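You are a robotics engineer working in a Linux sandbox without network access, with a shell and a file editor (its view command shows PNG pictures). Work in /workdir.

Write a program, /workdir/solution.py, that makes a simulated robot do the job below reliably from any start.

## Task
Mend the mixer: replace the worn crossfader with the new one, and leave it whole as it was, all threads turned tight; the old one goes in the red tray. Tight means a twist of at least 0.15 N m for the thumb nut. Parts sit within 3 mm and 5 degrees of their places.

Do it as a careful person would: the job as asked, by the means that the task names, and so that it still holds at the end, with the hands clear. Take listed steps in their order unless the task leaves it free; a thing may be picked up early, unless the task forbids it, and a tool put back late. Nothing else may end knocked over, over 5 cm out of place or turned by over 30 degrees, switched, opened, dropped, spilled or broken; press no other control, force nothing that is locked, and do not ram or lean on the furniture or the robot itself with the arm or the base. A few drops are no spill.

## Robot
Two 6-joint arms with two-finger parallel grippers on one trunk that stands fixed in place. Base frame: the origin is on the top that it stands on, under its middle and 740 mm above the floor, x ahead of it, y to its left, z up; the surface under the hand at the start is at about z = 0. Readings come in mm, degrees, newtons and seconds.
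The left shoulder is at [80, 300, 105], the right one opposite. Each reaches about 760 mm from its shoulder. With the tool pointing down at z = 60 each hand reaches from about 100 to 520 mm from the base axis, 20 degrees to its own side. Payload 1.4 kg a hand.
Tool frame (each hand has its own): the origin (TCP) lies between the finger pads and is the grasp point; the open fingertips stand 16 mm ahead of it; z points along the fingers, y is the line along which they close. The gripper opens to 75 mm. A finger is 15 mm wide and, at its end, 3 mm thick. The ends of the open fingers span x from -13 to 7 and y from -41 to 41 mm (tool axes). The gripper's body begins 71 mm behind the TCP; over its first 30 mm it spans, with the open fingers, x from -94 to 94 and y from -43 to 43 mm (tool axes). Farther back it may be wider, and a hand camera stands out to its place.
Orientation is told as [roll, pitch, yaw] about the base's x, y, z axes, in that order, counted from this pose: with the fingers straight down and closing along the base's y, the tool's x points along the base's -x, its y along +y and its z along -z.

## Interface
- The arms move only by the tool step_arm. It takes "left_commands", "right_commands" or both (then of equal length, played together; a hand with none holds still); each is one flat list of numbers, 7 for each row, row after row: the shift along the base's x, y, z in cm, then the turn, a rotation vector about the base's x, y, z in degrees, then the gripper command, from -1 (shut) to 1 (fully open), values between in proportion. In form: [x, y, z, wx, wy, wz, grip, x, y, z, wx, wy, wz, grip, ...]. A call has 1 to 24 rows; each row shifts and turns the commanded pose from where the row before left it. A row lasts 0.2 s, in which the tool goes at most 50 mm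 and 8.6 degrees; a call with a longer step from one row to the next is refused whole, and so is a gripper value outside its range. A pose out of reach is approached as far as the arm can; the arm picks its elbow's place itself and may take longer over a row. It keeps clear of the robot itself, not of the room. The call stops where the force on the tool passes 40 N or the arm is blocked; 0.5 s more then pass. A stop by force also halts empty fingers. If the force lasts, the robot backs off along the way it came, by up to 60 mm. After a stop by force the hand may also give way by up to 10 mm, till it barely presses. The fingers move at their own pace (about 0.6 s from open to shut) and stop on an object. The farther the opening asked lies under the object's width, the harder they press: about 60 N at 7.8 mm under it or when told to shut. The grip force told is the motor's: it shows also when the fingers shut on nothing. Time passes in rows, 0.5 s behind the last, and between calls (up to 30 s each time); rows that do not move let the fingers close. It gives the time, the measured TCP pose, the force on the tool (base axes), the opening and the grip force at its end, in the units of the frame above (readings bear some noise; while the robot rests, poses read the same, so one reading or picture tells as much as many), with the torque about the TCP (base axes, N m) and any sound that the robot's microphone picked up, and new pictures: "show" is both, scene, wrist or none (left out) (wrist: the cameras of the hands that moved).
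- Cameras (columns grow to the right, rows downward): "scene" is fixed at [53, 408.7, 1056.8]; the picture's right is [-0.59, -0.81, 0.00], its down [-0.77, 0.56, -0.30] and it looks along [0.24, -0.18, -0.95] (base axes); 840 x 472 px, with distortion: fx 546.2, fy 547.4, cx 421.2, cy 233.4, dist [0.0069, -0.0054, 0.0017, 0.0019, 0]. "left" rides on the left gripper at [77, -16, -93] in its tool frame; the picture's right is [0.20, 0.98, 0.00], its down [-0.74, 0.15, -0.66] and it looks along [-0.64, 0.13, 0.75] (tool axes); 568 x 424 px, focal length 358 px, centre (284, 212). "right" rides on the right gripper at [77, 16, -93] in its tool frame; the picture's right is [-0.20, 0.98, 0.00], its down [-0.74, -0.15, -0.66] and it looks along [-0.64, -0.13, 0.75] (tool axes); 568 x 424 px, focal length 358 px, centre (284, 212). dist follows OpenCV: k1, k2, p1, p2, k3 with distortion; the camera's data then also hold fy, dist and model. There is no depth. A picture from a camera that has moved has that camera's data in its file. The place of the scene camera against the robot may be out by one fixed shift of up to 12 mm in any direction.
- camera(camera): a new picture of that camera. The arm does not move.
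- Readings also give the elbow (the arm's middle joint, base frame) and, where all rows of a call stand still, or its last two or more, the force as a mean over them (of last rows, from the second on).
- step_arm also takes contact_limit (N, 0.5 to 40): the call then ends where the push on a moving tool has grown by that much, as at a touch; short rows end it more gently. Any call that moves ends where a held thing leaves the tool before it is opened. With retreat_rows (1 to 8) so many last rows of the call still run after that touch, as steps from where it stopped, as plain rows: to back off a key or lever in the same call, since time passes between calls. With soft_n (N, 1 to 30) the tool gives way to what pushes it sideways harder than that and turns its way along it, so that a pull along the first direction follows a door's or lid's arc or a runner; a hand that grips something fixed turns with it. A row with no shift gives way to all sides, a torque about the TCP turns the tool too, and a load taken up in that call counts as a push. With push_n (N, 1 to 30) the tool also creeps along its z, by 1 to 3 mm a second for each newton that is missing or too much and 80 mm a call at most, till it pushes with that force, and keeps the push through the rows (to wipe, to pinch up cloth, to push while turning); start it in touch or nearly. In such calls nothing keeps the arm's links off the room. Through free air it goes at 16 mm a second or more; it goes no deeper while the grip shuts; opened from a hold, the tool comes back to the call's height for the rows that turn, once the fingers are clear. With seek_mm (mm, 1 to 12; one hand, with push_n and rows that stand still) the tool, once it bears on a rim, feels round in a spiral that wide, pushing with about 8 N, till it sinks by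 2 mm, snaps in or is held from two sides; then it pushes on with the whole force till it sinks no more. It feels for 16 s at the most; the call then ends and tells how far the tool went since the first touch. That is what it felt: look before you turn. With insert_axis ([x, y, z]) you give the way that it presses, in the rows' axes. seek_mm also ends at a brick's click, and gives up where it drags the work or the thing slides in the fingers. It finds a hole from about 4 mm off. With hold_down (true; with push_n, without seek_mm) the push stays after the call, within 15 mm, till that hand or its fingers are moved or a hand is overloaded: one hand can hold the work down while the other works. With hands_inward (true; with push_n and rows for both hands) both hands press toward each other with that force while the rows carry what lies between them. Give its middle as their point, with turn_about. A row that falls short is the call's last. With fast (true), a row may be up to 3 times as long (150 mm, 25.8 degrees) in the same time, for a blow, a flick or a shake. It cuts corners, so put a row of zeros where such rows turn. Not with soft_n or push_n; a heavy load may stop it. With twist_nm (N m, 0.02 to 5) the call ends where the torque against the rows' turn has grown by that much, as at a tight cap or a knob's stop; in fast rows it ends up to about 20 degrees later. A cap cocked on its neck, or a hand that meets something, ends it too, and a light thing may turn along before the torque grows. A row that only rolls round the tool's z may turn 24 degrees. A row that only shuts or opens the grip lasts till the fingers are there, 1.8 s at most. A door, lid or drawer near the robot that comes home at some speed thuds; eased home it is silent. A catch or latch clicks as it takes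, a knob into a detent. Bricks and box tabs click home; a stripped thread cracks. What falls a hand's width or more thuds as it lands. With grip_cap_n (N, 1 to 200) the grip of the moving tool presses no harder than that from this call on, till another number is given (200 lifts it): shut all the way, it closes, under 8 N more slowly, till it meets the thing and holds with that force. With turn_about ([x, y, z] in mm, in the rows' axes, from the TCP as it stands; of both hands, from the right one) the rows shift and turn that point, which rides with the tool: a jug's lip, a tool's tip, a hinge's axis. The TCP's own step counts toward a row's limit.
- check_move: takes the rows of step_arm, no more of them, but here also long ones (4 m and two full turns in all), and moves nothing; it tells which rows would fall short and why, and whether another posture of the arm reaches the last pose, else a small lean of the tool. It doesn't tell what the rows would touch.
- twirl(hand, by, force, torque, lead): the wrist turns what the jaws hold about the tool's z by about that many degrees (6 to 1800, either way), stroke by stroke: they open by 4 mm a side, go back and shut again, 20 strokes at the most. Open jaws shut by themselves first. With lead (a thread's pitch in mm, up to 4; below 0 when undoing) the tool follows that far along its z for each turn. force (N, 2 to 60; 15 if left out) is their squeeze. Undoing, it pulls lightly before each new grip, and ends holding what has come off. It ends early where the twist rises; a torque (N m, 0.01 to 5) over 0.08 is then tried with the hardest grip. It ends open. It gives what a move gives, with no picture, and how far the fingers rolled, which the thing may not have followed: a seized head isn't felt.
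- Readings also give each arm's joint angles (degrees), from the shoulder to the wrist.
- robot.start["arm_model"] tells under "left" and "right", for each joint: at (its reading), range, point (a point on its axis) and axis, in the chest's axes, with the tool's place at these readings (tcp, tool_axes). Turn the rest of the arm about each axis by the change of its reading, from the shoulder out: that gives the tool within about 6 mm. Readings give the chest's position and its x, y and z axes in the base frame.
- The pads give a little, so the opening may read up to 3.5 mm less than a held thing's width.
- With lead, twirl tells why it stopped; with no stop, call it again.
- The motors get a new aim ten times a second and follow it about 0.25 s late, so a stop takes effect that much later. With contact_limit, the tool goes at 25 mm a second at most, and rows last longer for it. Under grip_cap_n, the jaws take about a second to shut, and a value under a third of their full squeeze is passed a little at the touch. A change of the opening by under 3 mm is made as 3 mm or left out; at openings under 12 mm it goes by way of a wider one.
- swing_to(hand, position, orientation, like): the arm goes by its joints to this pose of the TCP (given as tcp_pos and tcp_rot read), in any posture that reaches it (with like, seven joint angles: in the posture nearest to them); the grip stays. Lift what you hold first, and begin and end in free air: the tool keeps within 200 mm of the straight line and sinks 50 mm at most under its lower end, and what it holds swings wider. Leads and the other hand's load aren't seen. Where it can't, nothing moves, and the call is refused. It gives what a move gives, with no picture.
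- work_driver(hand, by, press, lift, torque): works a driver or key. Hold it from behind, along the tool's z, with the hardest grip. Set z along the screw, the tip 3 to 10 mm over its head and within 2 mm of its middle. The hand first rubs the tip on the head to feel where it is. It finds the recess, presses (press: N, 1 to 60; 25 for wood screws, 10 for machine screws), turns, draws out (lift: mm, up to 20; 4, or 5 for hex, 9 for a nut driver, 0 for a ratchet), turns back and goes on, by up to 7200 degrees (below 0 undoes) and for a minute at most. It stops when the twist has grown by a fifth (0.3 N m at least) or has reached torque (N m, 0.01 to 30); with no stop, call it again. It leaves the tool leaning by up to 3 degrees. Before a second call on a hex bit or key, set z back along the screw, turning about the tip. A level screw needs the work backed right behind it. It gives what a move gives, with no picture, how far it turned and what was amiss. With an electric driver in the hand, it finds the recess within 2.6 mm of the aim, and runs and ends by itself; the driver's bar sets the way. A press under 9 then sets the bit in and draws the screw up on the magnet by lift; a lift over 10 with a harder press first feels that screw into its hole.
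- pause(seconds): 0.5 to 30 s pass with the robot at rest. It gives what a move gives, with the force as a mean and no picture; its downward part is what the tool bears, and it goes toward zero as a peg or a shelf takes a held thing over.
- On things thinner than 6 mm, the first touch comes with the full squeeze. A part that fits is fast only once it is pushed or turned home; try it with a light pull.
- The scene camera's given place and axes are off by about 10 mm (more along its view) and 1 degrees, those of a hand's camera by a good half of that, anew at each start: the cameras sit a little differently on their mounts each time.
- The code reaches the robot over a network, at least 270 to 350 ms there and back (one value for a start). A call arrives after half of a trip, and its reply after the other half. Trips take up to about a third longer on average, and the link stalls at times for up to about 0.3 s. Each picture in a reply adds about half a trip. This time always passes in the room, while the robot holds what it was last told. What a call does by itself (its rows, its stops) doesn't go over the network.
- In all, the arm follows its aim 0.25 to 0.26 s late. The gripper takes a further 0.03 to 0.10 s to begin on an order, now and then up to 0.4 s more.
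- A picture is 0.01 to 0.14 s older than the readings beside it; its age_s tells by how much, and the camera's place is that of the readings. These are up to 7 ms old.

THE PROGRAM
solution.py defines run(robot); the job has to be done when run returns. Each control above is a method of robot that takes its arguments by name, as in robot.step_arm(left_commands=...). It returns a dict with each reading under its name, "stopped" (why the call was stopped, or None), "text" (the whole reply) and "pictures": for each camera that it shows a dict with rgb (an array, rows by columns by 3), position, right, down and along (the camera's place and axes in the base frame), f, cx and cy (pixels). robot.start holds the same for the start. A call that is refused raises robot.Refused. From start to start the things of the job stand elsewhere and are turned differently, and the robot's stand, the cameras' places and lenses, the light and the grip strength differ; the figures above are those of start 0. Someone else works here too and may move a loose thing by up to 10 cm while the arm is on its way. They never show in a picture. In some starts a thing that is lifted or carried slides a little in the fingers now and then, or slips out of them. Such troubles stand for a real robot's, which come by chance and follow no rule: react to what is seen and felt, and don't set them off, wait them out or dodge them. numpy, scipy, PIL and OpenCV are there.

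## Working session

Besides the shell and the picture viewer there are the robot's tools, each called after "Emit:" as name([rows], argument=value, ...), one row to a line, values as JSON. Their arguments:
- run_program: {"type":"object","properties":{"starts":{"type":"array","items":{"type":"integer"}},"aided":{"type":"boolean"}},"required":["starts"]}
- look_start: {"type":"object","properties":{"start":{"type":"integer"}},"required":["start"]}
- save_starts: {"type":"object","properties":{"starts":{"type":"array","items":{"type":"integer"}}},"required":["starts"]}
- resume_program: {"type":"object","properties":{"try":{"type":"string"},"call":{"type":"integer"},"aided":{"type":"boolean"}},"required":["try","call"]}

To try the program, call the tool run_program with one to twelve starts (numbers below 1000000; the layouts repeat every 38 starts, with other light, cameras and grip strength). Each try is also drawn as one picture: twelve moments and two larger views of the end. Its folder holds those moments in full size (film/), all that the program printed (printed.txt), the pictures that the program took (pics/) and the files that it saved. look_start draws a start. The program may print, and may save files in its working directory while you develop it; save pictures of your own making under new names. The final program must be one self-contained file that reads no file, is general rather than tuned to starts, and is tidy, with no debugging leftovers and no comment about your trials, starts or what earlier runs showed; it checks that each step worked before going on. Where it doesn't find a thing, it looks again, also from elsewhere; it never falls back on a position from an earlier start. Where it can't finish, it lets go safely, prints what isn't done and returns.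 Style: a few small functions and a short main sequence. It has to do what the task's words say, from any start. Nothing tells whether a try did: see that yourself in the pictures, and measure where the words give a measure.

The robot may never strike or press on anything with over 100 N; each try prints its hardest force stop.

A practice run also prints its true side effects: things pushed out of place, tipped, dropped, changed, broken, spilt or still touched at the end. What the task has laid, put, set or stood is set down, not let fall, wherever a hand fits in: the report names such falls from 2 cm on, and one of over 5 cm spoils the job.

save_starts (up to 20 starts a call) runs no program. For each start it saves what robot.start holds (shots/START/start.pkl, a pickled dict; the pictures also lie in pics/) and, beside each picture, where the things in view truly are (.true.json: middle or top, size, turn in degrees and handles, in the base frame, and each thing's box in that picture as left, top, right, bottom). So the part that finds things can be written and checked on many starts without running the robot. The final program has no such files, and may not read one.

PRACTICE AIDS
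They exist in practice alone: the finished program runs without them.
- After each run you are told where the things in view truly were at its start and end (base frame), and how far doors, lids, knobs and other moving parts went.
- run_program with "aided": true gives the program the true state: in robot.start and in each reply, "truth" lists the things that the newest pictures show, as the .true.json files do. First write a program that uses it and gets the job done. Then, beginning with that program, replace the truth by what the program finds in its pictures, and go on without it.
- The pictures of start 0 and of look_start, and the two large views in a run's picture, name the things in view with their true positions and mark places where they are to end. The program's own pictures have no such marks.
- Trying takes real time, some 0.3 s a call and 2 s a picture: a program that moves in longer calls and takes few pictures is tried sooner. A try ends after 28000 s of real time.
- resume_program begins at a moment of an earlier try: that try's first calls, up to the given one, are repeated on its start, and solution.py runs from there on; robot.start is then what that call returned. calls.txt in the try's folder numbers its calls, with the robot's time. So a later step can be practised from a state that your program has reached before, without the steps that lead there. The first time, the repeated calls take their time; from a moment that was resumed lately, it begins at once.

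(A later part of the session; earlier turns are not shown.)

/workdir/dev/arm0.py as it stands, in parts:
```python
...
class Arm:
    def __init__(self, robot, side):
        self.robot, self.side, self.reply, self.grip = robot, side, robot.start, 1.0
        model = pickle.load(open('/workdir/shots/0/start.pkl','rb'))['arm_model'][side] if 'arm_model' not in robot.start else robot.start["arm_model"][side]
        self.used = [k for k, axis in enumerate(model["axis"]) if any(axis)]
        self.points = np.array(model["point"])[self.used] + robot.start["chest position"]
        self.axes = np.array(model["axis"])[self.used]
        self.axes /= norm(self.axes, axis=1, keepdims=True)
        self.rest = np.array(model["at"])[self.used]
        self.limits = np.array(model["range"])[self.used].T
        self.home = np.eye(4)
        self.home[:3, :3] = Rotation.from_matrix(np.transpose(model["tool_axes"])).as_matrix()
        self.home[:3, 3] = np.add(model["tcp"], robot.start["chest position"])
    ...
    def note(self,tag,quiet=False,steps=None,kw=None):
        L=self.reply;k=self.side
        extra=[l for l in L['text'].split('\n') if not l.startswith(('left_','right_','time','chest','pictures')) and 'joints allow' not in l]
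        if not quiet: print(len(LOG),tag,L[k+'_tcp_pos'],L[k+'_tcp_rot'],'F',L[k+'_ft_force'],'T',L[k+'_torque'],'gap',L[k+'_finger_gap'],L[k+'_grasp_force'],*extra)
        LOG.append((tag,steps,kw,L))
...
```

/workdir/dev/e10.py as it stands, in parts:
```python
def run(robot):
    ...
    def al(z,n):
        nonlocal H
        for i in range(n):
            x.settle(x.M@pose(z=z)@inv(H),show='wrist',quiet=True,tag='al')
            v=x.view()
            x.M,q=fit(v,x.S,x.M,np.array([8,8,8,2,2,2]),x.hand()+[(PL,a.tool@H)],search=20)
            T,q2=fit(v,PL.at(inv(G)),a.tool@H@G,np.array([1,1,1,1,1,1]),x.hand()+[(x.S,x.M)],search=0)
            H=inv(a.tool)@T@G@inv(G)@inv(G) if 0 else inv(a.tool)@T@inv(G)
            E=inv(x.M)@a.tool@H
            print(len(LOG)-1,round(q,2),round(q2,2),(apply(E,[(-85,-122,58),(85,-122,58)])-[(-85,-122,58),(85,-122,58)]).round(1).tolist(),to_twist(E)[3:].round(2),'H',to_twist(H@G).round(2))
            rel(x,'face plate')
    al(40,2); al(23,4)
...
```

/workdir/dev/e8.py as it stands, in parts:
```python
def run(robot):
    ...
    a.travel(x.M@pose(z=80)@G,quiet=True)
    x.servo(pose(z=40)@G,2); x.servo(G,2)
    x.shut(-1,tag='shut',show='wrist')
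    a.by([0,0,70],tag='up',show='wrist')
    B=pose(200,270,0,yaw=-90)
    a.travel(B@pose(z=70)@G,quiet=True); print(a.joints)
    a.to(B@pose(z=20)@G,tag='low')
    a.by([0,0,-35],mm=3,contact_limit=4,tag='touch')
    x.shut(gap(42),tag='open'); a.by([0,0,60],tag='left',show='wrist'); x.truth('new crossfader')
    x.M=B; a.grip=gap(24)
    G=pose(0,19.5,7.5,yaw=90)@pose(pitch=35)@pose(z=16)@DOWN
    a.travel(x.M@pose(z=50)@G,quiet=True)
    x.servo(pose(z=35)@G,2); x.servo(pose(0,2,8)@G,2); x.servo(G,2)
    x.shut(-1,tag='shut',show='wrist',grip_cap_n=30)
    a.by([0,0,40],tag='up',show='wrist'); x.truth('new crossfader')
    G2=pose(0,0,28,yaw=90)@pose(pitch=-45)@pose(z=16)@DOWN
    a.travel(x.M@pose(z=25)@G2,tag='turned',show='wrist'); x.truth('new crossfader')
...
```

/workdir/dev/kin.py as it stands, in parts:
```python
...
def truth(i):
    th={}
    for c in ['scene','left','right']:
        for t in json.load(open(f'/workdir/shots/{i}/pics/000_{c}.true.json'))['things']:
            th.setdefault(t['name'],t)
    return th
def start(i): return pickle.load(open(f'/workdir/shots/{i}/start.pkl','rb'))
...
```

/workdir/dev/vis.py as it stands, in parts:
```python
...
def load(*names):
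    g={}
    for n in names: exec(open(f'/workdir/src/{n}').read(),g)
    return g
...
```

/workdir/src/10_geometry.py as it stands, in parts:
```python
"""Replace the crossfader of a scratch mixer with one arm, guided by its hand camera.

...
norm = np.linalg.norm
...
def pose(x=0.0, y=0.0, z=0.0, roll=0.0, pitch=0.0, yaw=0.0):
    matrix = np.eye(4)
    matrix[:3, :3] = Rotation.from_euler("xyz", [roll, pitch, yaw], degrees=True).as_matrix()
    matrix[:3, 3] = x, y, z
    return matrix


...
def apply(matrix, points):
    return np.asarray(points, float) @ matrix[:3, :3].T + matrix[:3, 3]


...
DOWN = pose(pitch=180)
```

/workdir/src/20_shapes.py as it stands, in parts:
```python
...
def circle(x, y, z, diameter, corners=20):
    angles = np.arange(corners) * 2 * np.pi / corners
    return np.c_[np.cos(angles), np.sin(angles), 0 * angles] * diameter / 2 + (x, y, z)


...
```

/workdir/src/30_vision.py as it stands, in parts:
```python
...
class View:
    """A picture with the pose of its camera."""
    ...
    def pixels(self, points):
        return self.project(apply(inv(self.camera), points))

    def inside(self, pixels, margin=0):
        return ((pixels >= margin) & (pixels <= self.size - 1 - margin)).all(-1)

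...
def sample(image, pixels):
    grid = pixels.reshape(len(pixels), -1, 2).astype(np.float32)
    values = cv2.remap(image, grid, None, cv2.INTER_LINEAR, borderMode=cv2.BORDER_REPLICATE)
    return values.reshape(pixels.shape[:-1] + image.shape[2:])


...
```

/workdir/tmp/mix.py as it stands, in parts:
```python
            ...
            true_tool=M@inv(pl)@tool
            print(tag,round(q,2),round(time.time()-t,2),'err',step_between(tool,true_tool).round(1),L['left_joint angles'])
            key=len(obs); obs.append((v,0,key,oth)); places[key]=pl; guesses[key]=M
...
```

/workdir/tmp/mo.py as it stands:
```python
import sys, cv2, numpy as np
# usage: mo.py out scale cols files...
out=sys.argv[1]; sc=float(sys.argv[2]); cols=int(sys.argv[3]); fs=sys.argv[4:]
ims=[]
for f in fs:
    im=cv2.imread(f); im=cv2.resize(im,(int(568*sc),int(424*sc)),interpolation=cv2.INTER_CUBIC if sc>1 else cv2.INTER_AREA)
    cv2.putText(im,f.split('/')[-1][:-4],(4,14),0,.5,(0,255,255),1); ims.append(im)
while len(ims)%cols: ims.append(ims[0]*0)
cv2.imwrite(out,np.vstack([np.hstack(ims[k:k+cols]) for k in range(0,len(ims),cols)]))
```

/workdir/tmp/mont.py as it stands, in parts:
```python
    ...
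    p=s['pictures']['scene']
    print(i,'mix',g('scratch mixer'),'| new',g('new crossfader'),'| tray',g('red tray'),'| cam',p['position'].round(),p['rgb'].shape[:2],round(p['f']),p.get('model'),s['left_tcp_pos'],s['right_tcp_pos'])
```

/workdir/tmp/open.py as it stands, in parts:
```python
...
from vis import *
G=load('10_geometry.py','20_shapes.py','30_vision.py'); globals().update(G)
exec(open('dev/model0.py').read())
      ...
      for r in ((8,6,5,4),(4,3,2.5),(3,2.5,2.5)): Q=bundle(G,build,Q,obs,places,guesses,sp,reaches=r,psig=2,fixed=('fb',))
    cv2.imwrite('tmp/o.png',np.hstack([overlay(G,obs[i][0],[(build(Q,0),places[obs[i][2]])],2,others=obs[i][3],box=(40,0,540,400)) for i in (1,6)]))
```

```bash
cd /workdir
cat > tmp/r.py <<'E'
import sys; sys.path.insert(0,'dev')
from vis import *
import kin
G=load('10_geometry.py'); globals().update(G)
for i in (0,1,2,8,22):
    s=kin.start(i)
    for side in ('left','right'):
        m=s['arm_model'][side]; print(i,side,np.array(m['point'])[0]+s['chest position'],np.array(m['range'])[[0,1,3,4,5,6]].tolist() if i==0 else '',m['axis'] if i==0 else '')
LIM=np.array([[-148,-88,2,-88,2,-118],[148,118,175,88,178,118.]])
def joints(T,base):
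    T=np.asarray(T); W=(T@[-44,0,-164,1])[...,:3]-[*base,105]
    az=np.arctan2(W[...,1],W[...,0]); c,s=np.cos(az)[...,None],np.sin(az)[...,None]
    rx=c*T[...,0,:3]+s*T[...,1,:3]; ry=c*T[...,1,:3]-s*T[...,0,:3]
    A=np.arctan2(rx[...,2],T[...,2,2])%(2*np.pi); B=np.arcsin(-ry[...,2]); C=np.arctan2(ry[...,0],ry[...,1])
    u=np.hypot(W[...,0],W[...,1])-20-75*np.sin(A); v=W[...,2]-75*np.cos(A)
    bend=np.arccos(np.clip((u*u+v*v-264**2-252.2**2)/(2*264*252.2),-1,1))
    q2=np.arctan2(u,v)-np.arctan2(252.2*np.sin(bend),264+252.2*np.cos(bend))
    q=np.degrees(np.stack([-az,q2,bend,A-q2-bend,-B,-C],-1))+[0,0,13.76,-13.76,90,0]
    return q
def margin(T,base):
    q=joints(T,base); return np.minimum(np.minimum(q-LIM[0],LIM[1]-q).min(-1),q[...,2]-25)
for side,b in (('left',(60,300)),('right',(60,-300))):
    print(joints(pose(*s[side+'_tcp_pos'],*s[side+'_tcp_rot'])@DOWN,b).round(1),s[side+'_joint angles'])
def grip(x,y,z,yaw,tilt): return pose(x,y,z-16,yaw=yaw)@pose(pitch=tilt)@pose(z=16)@DOWN
def best(M,b,places,yaws,head):
    for t in (0,10,20,30):
        o=[(min(margin(M@pose(z=h)@grip(*p,y,s*t),b) for h in (0,head)),y,s*t) for p in places for y in yaws for s in (1,-1)]
        m=max(o)
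        if m[0]>2: return f'{m[2]}'
    return 'X'
def span(M,b,p,head):
    out=[]
    for t in (0,-10,-20,-30):
        ys=np.arange(-360,360,5); ok=np.min([margin(np.array([M@pose(z=h)@grip(*p,y,t) for y in ys]),b) for h in (0,head)],0)>2
        n=k=0
        for o in ok: k=k+1 if o else 0; n=max(n,k)
        out.append(max(n-1,0)*5)
    return out
for i in range(38):
    th=kin.truth(i)
    if 'scratch mixer' not in th: print(i,'?'); continue
    m=th['scratch mixer']; M=pose(*m['centre'][:2],0,yaw=m['yaw']); c=apply(M,[0,-90,0])
    b=min(((60,300),(60,-300)),key=lambda b:norm(c[:2]-b))
    r=lambda p:int(norm(apply(M,p)[:2]-b))
    caps=[best(M,b,[p],(0,90,180,270),50) for p in ((0,-107,82),(-36,-38,82),(36,-38,82))]
    pl=best(M,b,[(k*94,y,80) for k in (-1,1) for y in (-66,-28)],(90,270),45); fa=best(M,b,[(0,-107,60)],(0,180),60)
    print(i,'L' if b[1]>0 else 'R','caps',*caps,'plate',pl,'fader',fa,'nuts',*[(r((k*85,-122,0)),span(M,b,(k*85,-122,82),35)) for k in (-1,1)])
E
python3 tmp/r.py
```

```text
0 left [ 60.2 300.   64. ] [[-148.0, 173.0], [-88.0, 118.0], [2.0, 175.0], [-88.0, 88.0], [2.0, 178.0], [-118.0, 118.0]] [[0.0, 0.0, -1.0], [0.0069, 1.0, 0.0], [0.0, 0.0, 0.0], [0.0069, 1.0, 0.0], [0.0069, 1.0, 0.0], [0.9999, -0.0069, -0.0153], [0.0154, 0.005, 0.9999]]
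0 right [  60.2 -300.    64. ] [[-148.0, 173.0], [-88.0, 118.0], [2.0, 175.0], [-88.0, 88.0], [2.0, 178.0], [-118.0, 118.0]] [[0.0, 0.0, 1.0], [-0.0077, 1.0, 0.0], [0.0, 0.0, 0.0], [-0.0077, 1.0, 0.0], [-0.0077, 1.0, 0.0], [-0.9996, -0.0077, 0.0265], [-0.0266, 0.0049, -0.9996]]
1 left [ 60.1 300.   64.1]  
1 right [  60.1 -300.    64.1]  
2 left [ 60.2 300.2  64.1]  
2 right [  60.2 -299.8   64.1]  
8 left [ 60.1 300.   64.1]  
8 right [  60.1 -300.    64.1]  
22 left [ 59.9 300.1  64.1]  
22 right [  59.9 -299.9   64.1]  
[ 0.4 24.9 76.1 80.5 89.7  0.4] [0.4, 25.0, 0.0, 75.8, 80.8, 89.7, 0.4]
[-0.4 26.  73.8 81.6 90.3 -0.4] [0.4, 26.0, 0.0, 73.5, 81.9, 89.7, 0.4]
0 L caps 0 -10 0 plate 0 fader 0 nuts (371, [235, 225, 205, 185]) (271, [245, 235, 215, 205])
1 L caps 0 0 0 plate 0 fader 0 nuts (228, [245, 235, 215, 195]) (196, [250, 235, 215, 195])
2 L caps 0 0 0 plate 0 fader 0 nuts (258, [245, 230, 215, 200]) (240, [245, 230, 215, 200])
3 L caps 0 0 0 plate 0 fader 0 nuts (237, [250, 230, 215, 200]) (239, [245, 230, 215, 195])
4 L caps 0 0 0 plate 0 fader 0 nuts (229, [250, 230, 215, 200]) (120, [235, 195, 165, 130])
5 L caps 0 0 0 plate 0 fader 0 nuts (252, [245, 230, 215, 200]) (120, [230, 200, 160, 130])
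6 L caps 0 0 0 plate 0 fader 0 nuts (260, [245, 230, 215, 200]) (224, [245, 230, 215, 195])
7 L caps 0 0 0 plate 0 fader 0 nuts (255, [245, 230, 220, 200]) (167, [255, 235, 210, 180])
8 R caps 0 0 0 plate 0 fader 0 nuts (175, [250, 235, 210, 185]) (330, [245, 230, 215, 195])
9 L caps 0 0 0 plate 0 fader 0 nuts (214, [250, 230, 215, 195]) (164, [255, 230, 210, 180])
10 L caps 0 0 0 plate 0 fader 0 nuts (250, [245, 230, 215, 200]) (218, [250, 230, 215, 195])
11 L caps 0 0 0 plate 0 fader 0 nuts (228, [250, 230, 215, 200]) (178, [255, 235, 215, 185])
12 L caps 0 0 0 plate 0 fader 0 nuts (250, [245, 230, 215, 200]) (144, [260, 235, 190, 160])
13 L caps 0 -10 0 plate 0 fader 0 nuts (371, [235, 230, 205, 185]) (246, [250, 230, 220, 200])
14 L caps 0 0 0 plate 0 fader 0 nuts (221, [250, 230, 215, 195]) (198, [250, 235, 215, 195])
15 L caps 0 0 0 plate 0 fader 0 nuts (280, [245, 235, 215, 205]) (165, [255, 235, 210, 175])
16 L caps 0 0 0 plate 0 fader 0 nuts (305, [245, 235, 215, 195]) (343, [240, 230, 215, 195])
17 L caps 0 0 0 plate 0 fader 0 nuts (225, [245, 235, 215, 195]) (166, [255, 235, 210, 180])
18 L caps 0 0 0 plate 0 fader 0 nuts (281, [245, 230, 215, 205]) (209, [250, 230, 210, 190])
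19 L caps 0 0 0 plate 0 fader 0 nuts (300, [245, 230, 215, 200]) (171, [255, 235, 210, 180])
20 L caps 0 0 0 plate 0 fader 0 nuts (319, [240, 230, 220, 195]) (309, [245, 230, 215, 195])
21 L caps 0 0 0 plate 0 fader 0 nuts (217, [245, 235, 215, 195]) (115, [220, 190, 155, 120])
22 R caps 0 0 0 plate 0 fader 0 nuts (410, [55, 210, 180, 170]) (373, [240, 230, 200, 180])
23 L caps 0 10 0 plate 0 fader 0 nuts (409, [50, 205, 185, 175]) (319, [240, 230, 220, 200])
24 R caps 0 0 0 plate 0 fader 0 nuts (216, [250, 230, 215, 195]) (341, [240, 230, 215, 195])
25 R caps 0 0 0 plate 0 fader 0 nuts (425, [30, 180, 170, 170]) (372, [240, 230, 200, 185])
26 L caps 0 0 0 plate 0 fader 0 nuts (274, [245, 235, 215, 200]) (186, [250, 230, 210, 190])
27 L caps 0 0 0 plate 0 fader 0 nuts (241, [245, 235, 215, 195]) (150, [255, 235, 195, 165])
28 L caps 0 -10 0 plate 0 fader 0 nuts (397, [75, 230, 190, 175]) (265, [240, 230, 220, 200])
29 L caps 0 0 0 plate 0 fader 0 nuts (319, [240, 230, 220, 200]) (248, [245, 235, 215, 195])
30 L caps 0 0 0 plate 0 fader 0 nuts (246, [250, 230, 220, 200]) (260, [245, 230, 215, 200])
31 L caps 0 0 0 plate 0 fader 0 nuts (327, [245, 230, 215, 195]) (183, [250, 235, 210, 190])
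32 L caps 0 0 0 plate 0 fader 0 nuts (284, [240, 230, 220, 200]) (114, [220, 190, 160, 120])
33 L caps 0 0 0 plate 0 fader 0 nuts (316, [240, 230, 220, 200]) (227, [250, 230, 215, 200])
34 L caps 0 0 0 plate 0 fader 0 nuts (243, [245, 230, 215, 200]) (158, [255, 235, 205, 170])
35 L caps 0 0 0 plate 0 fader 0 nuts (269, [245, 230, 215, 200]) (154, [255, 235, 205, 165])
36 L caps 0 0 0 plate 0 fader 0 nuts (342, [245, 230, 215, 195]) (288, [245, 230, 215, 205])
37 R caps -10 0 0 plate 0 fader 0 nuts (467, [0, 0, 130, 150]) (422, [35, 180, 170, 170])
```

```bash
cd /workdir; cat > tmp/lay.py <<'E'
import sys; sys.path.insert(0,'dev')
from vis import *
import kin
G=load('10_geometry.py'); globals().update(G)
ims=[]
for i in range(38):
    th=kin.truth(i); im=np.full((250,290,3),255,np.uint8)
    px=lambda p:(int(145-p[1]/6.5),int(175-p[0]/6.5))
    for b in ((60,300),(60,-300)):
        cv2.circle(im,px(b),7,(0,0,0),-1); cv2.circle(im,px(b),int(400/6.5),(200,200,200),1); cv2.circle(im,px(b),int(200/6.5),(200,200,200),1)
    cv2.circle(im,px((-40,-15)),8,(90,90,90),-1)
    col={'scratch mixer':(60,60,60),'face plate':(190,190,190),'red tray':(0,0,255),'new crossfader':(255,80,0),'cable tie tub':(0,140,255),'jack packet':(60,120,160),'contact cleaner tin':(0,110,0),'leaflet':(200,0,200)}
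    for n,c in col.items():
        if n in th:
            t=th[n]; T=pose(*t['centre'],yaw=t['yaw']); l,w=t['size'][:2]
            cv2.fillPoly(im,[np.array([px(p) for p in apply(T,[(a*l/2,b*w/2,0) for a,b in((-1,-1),(1,-1),(1,1),(-1,1))])])],c)
    cv2.putText(im,str(i),(3,14),0,.5,(0,0,0),1); cv2.rectangle(im,(0,0),(289,249),(0,0,0)); ims.append(im)
while len(ims)%7: ims.append(ims[0]*0)
cv2.imwrite('tmp/o.png',np.vstack([np.hstack(ims[k:k+7]) for k in range(0,len(ims),7)]))
E
python3 tmp/lay.py
```

```text
(no output)
```

View /workdir/tmp/o.png

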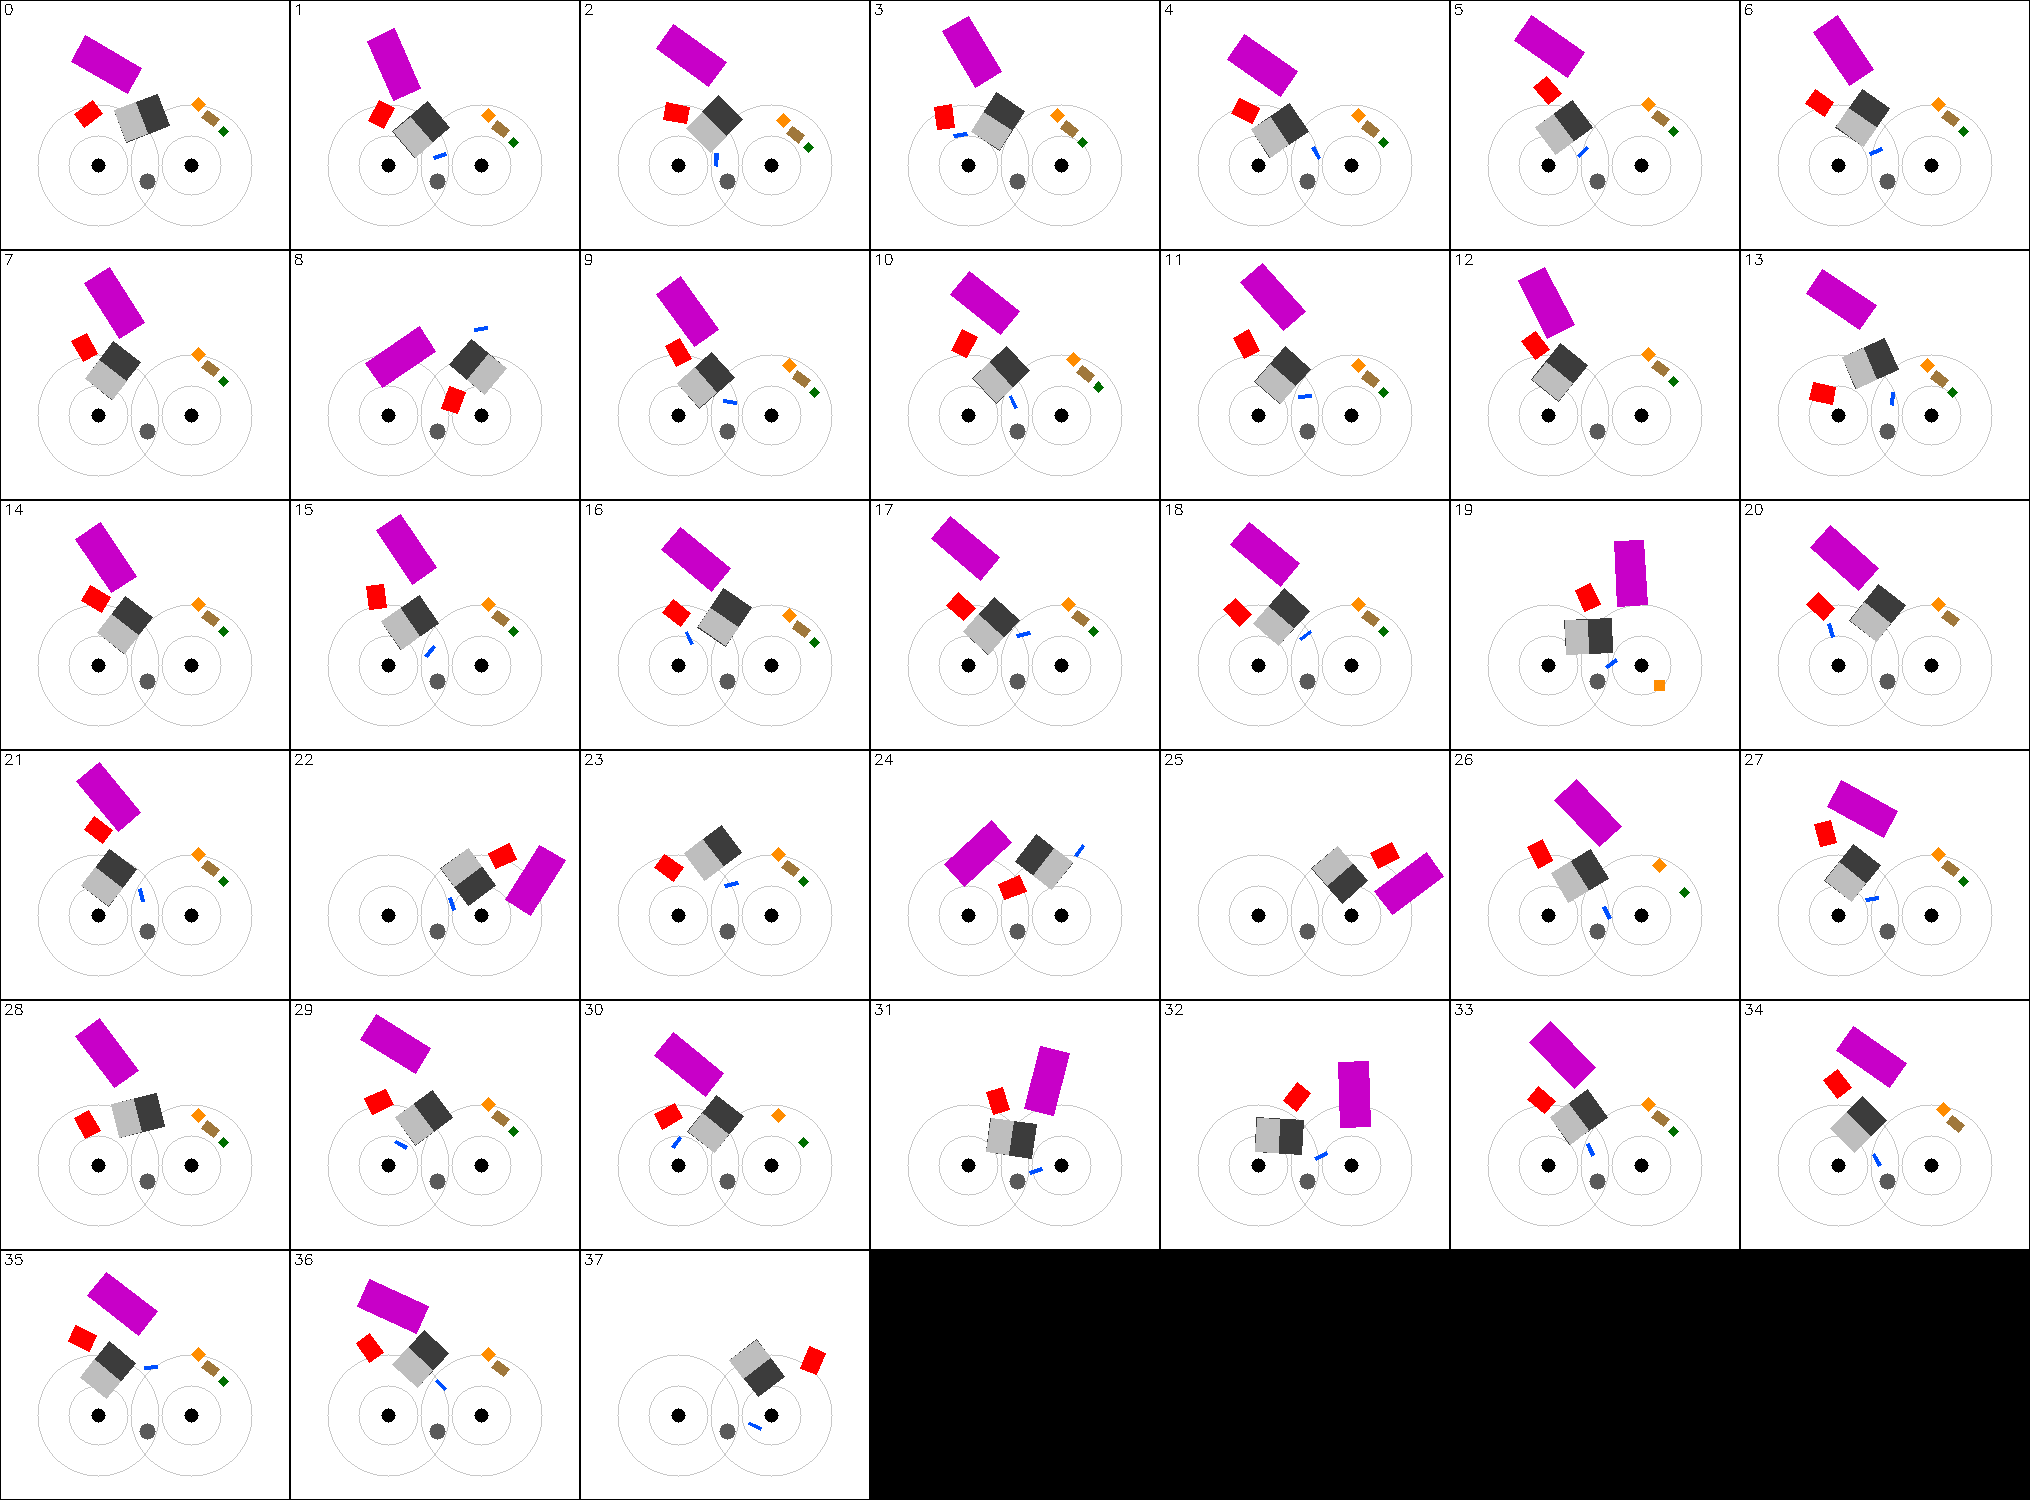

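```bash
cd /workdir && df -h . | tail -1; du -sh runs; python3 - <<'E'
import pickle
L=pickle.load(open('runs/017_start2/log.pkl','rb'))
r=L[43][3]; print({k:v for k,v in r.items() if k not in('pictures','truth','text')}); print(r['text']); print({k:v for k,v in r['pictures']['left'].items() if k!='rgb'})
r=L[5][3]; print(r['stopped'])
E
python3 tmp/mo.py tmp/o.png 0.6 4 $(for k in 0 2 8 19 22 24 25 31 32 37 12 28; do echo shots/$k/pics/000_scene.png; done)
```

```text
/dev/vda        252G  1.9G   80G   3% /
366M	runs
{'stopped': None, 'time': 1334.1, 'left_tcp_pos': [328.7, 127.5, 80.3], 'left_tcp_rot': [-0.3, 0.4, -45.8], 'left_ft_force': [0.5, 0.0, 20.5], 'left_torque': [-0.07, 0.07, 0.01], 'left_finger_gap': 23.4, 'left_grasp_force': 54.0, 'left_joint angles': [34.2, 20.9, 0.0, 90.0, 69.6, 89.8, -11.6], 'left_elbow': [154.0, 236.0, 351.9], 'right_tcp_pos': [386.8, -221.5, 121.6], 'right_tcp_rot': [-0.1, 1.6, -0.1], 'right_ft_force': [-0.6, 0.5, 0.7], 'right_torque': [-0.01, 0.0, 0.02], 'right_finger_gap': 74.9, 'right_grasp_force': 0.0, 'right_joint angles': [11.9, 25.6, 0.0, 74.2, 81.8, 89.7, 11.9], 'right_elbow': [191.1, -272.1, 343.1], "left joints allow a turn about the tool's z of": [110.0, -130.0], 'chest position': [0.2, 0.2, 105.0], 'chest axes': [[1.0, 0.0, 0.0002], [0.0, 1.0, 0.0001], [-0.0002, -0.0001, 1.0]], 'heard': 'snap', 'stops so far': '1, the hardest at 40 N'}
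time: 1334.1
left_tcp_pos: [328.7, 127.5, 80.3]
left_tcp_rot: [-0.3, 0.4, -45.8]
left_ft_force: [0.5, 0.0, 20.5]
left_torque: [-0.07, 0.07, 0.01]
left_finger_gap: 23.4
left_grasp_force: 54.0
left_joint angles: [34.2, 20.9, 0.0, 90.0, 69.6, 89.8, -11.6]
left_elbow: [154.0, 236.0, 351.9]
right_tcp_pos: [386.8, -221.5, 121.6]
right_tcp_rot: [-0.1, 1.6, -0.1]
right_ft_force: [-0.6, 0.5, 0.7]
right_torque: [-0.01, 0.0, 0.02]
right_finger_gap: 74.9
right_grasp_force: 0.0
right_joint angles: [11.9, 25.6, 0.0, 74.2, 81.8, 89.7, 11.9]
right_elbow: [191.1, -272.1, 343.1]
left joints allow a turn about the tool's z of: [110.0, -130.0]
chest position: [0.2, 0.2, 105.0]
chest axes: [[1.0, 0.0, 0.0002], [0.0, 1.0, 0.0001], [-0.0002, -0.0001, 1.0]]
heard: snap
stops so far: 1, the hardest at 40 N
{'position': array([264. , 172.1, 173.2]), 'right': array([ 0.5595,  0.8288, -0.0046]), 'down': array([ 0.6314, -0.4226,  0.6502]), 'along': array([ 0.5369, -0.3668, -0.7597]), 'f': 358.2, 'cx': 284.0, 'cy': 212.0, 'age_s': 0.039}
stopped in row 5 (left hand): the torque grew by the amount asked; the commanded pose is now the measured one
```

View /workdir/tmp/o.png

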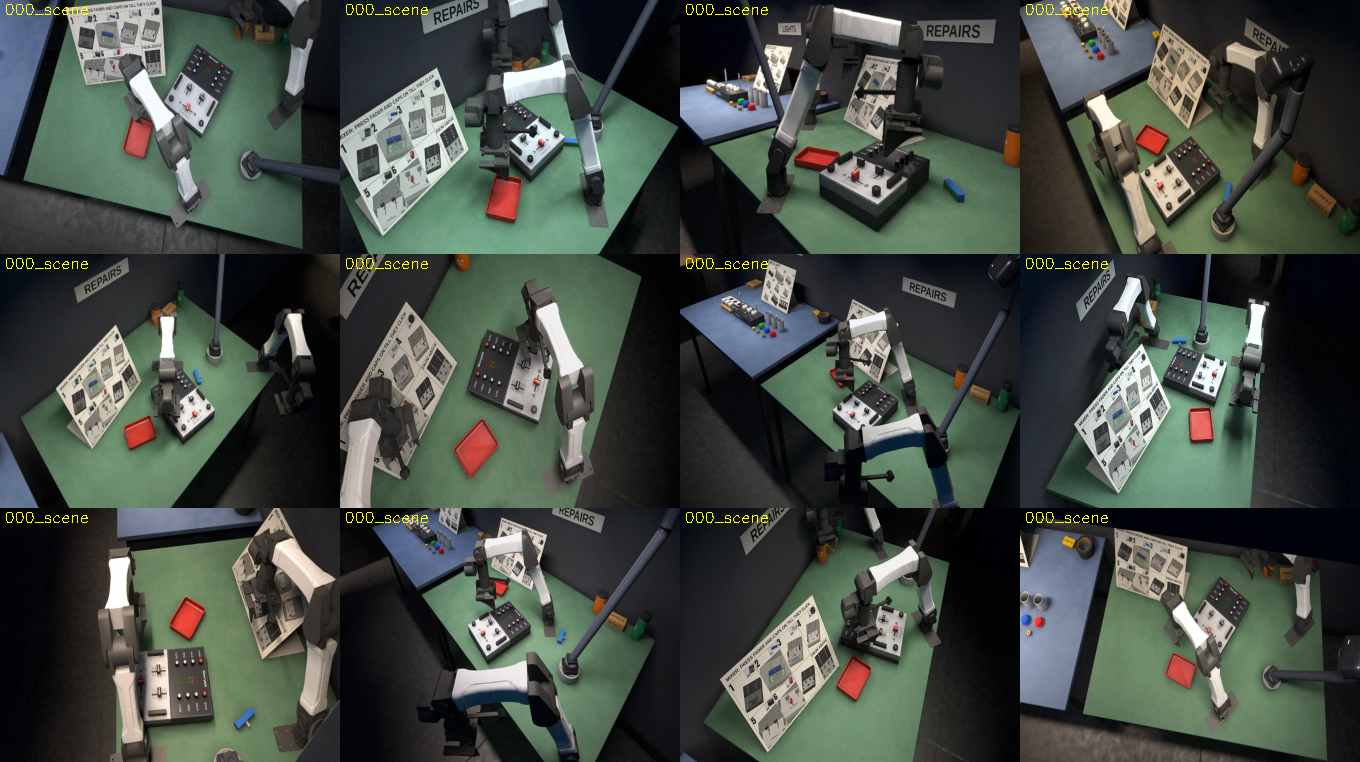

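```bash
cd /workdir && cat > tmp/lay2.py <<'E'
import sys; sys.path.insert(0,'dev')
from vis import *
import kin
G=load('10_geometry.py','20_shapes.py','30_vision.py'); globals().update(G)
ims=[]
for i in (0,2,8,19,22,24,25,31,32,37,12,21):
    th=kin.truth(i); s=kin.start(i)
    v=View(s['pictures']['scene'])
    xs,ys=np.meshgrid(np.arange(900,-600,-4.),np.arange(950,-950,-4.),indexing='ij')
    P=np.stack([xs,ys,0*xs],-1); px=v.pixels(P); im=(sample(v.rgb,px)*v.inside(px)[...,None]/255)**.6*255
    im=np.ascontiguousarray(im[...,::-1].astype('u1'))
    q=lambda p:(int((950-p[1])/4),int((900-p[0])/4))
    for b in ((60,300),(60,-300)):
        for r in (5,215,350): cv2.circle(im,q(b),r//4,(0,255,255),1)
    for k in ('left','right'): cv2.circle(im,q(s[k+'_tcp_pos']),4,(255,0,255),-1)
    cv2.putText(im,f"{i} z {s['left_tcp_pos'][2]:.0f} {s['right_tcp_pos'][2]:.0f}",(3,14),0,.5,(255,255,255),1); ims.append(im)
cv2.imwrite('tmp/o.png',np.vstack([np.hstack(ims[k:k+4]) for k in range(0,len(ims),4)]))
print([(i,[np.round(kin.start(i)[k+'_tcp_pos']).astype(int).tolist() for k in('left','right')]) for i in range(38) if norm(np.array(kin.start(i)['left_tcp_pos'])-(396,296,118))+norm(np.array(kin.start(i)['right_tcp_pos'])-(396,-296,118))>40])
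E
python3 tmp/lay2.py
```

```text
[(1, [[398, 296, 111], [388, -221, 122]]), (2, [[395, 296, 117], [387, -221, 122]]), (3, [[397, 297, 106], [388, -222, 130]]), (4, [[398, 296, 120], [387, -221, 125]]), (8, [[237, 462, 178], [399, -297, 122]]), (11, [[397, 296, 118], [386, -222, 122]]), (13, [[396, 296, 126], [388, -221, 130]]), (19, [[397, 297, 126], [305, -297, 126]]), (24, [[298, 243, 128], [394, -297, 126]]), (28, [[398, 296, 117], [388, -220, 122]]), (30, [[397, 297, 110], [388, -220, 124]]), (32, [[397, 296, 118], [388, -221, 123]])]
```

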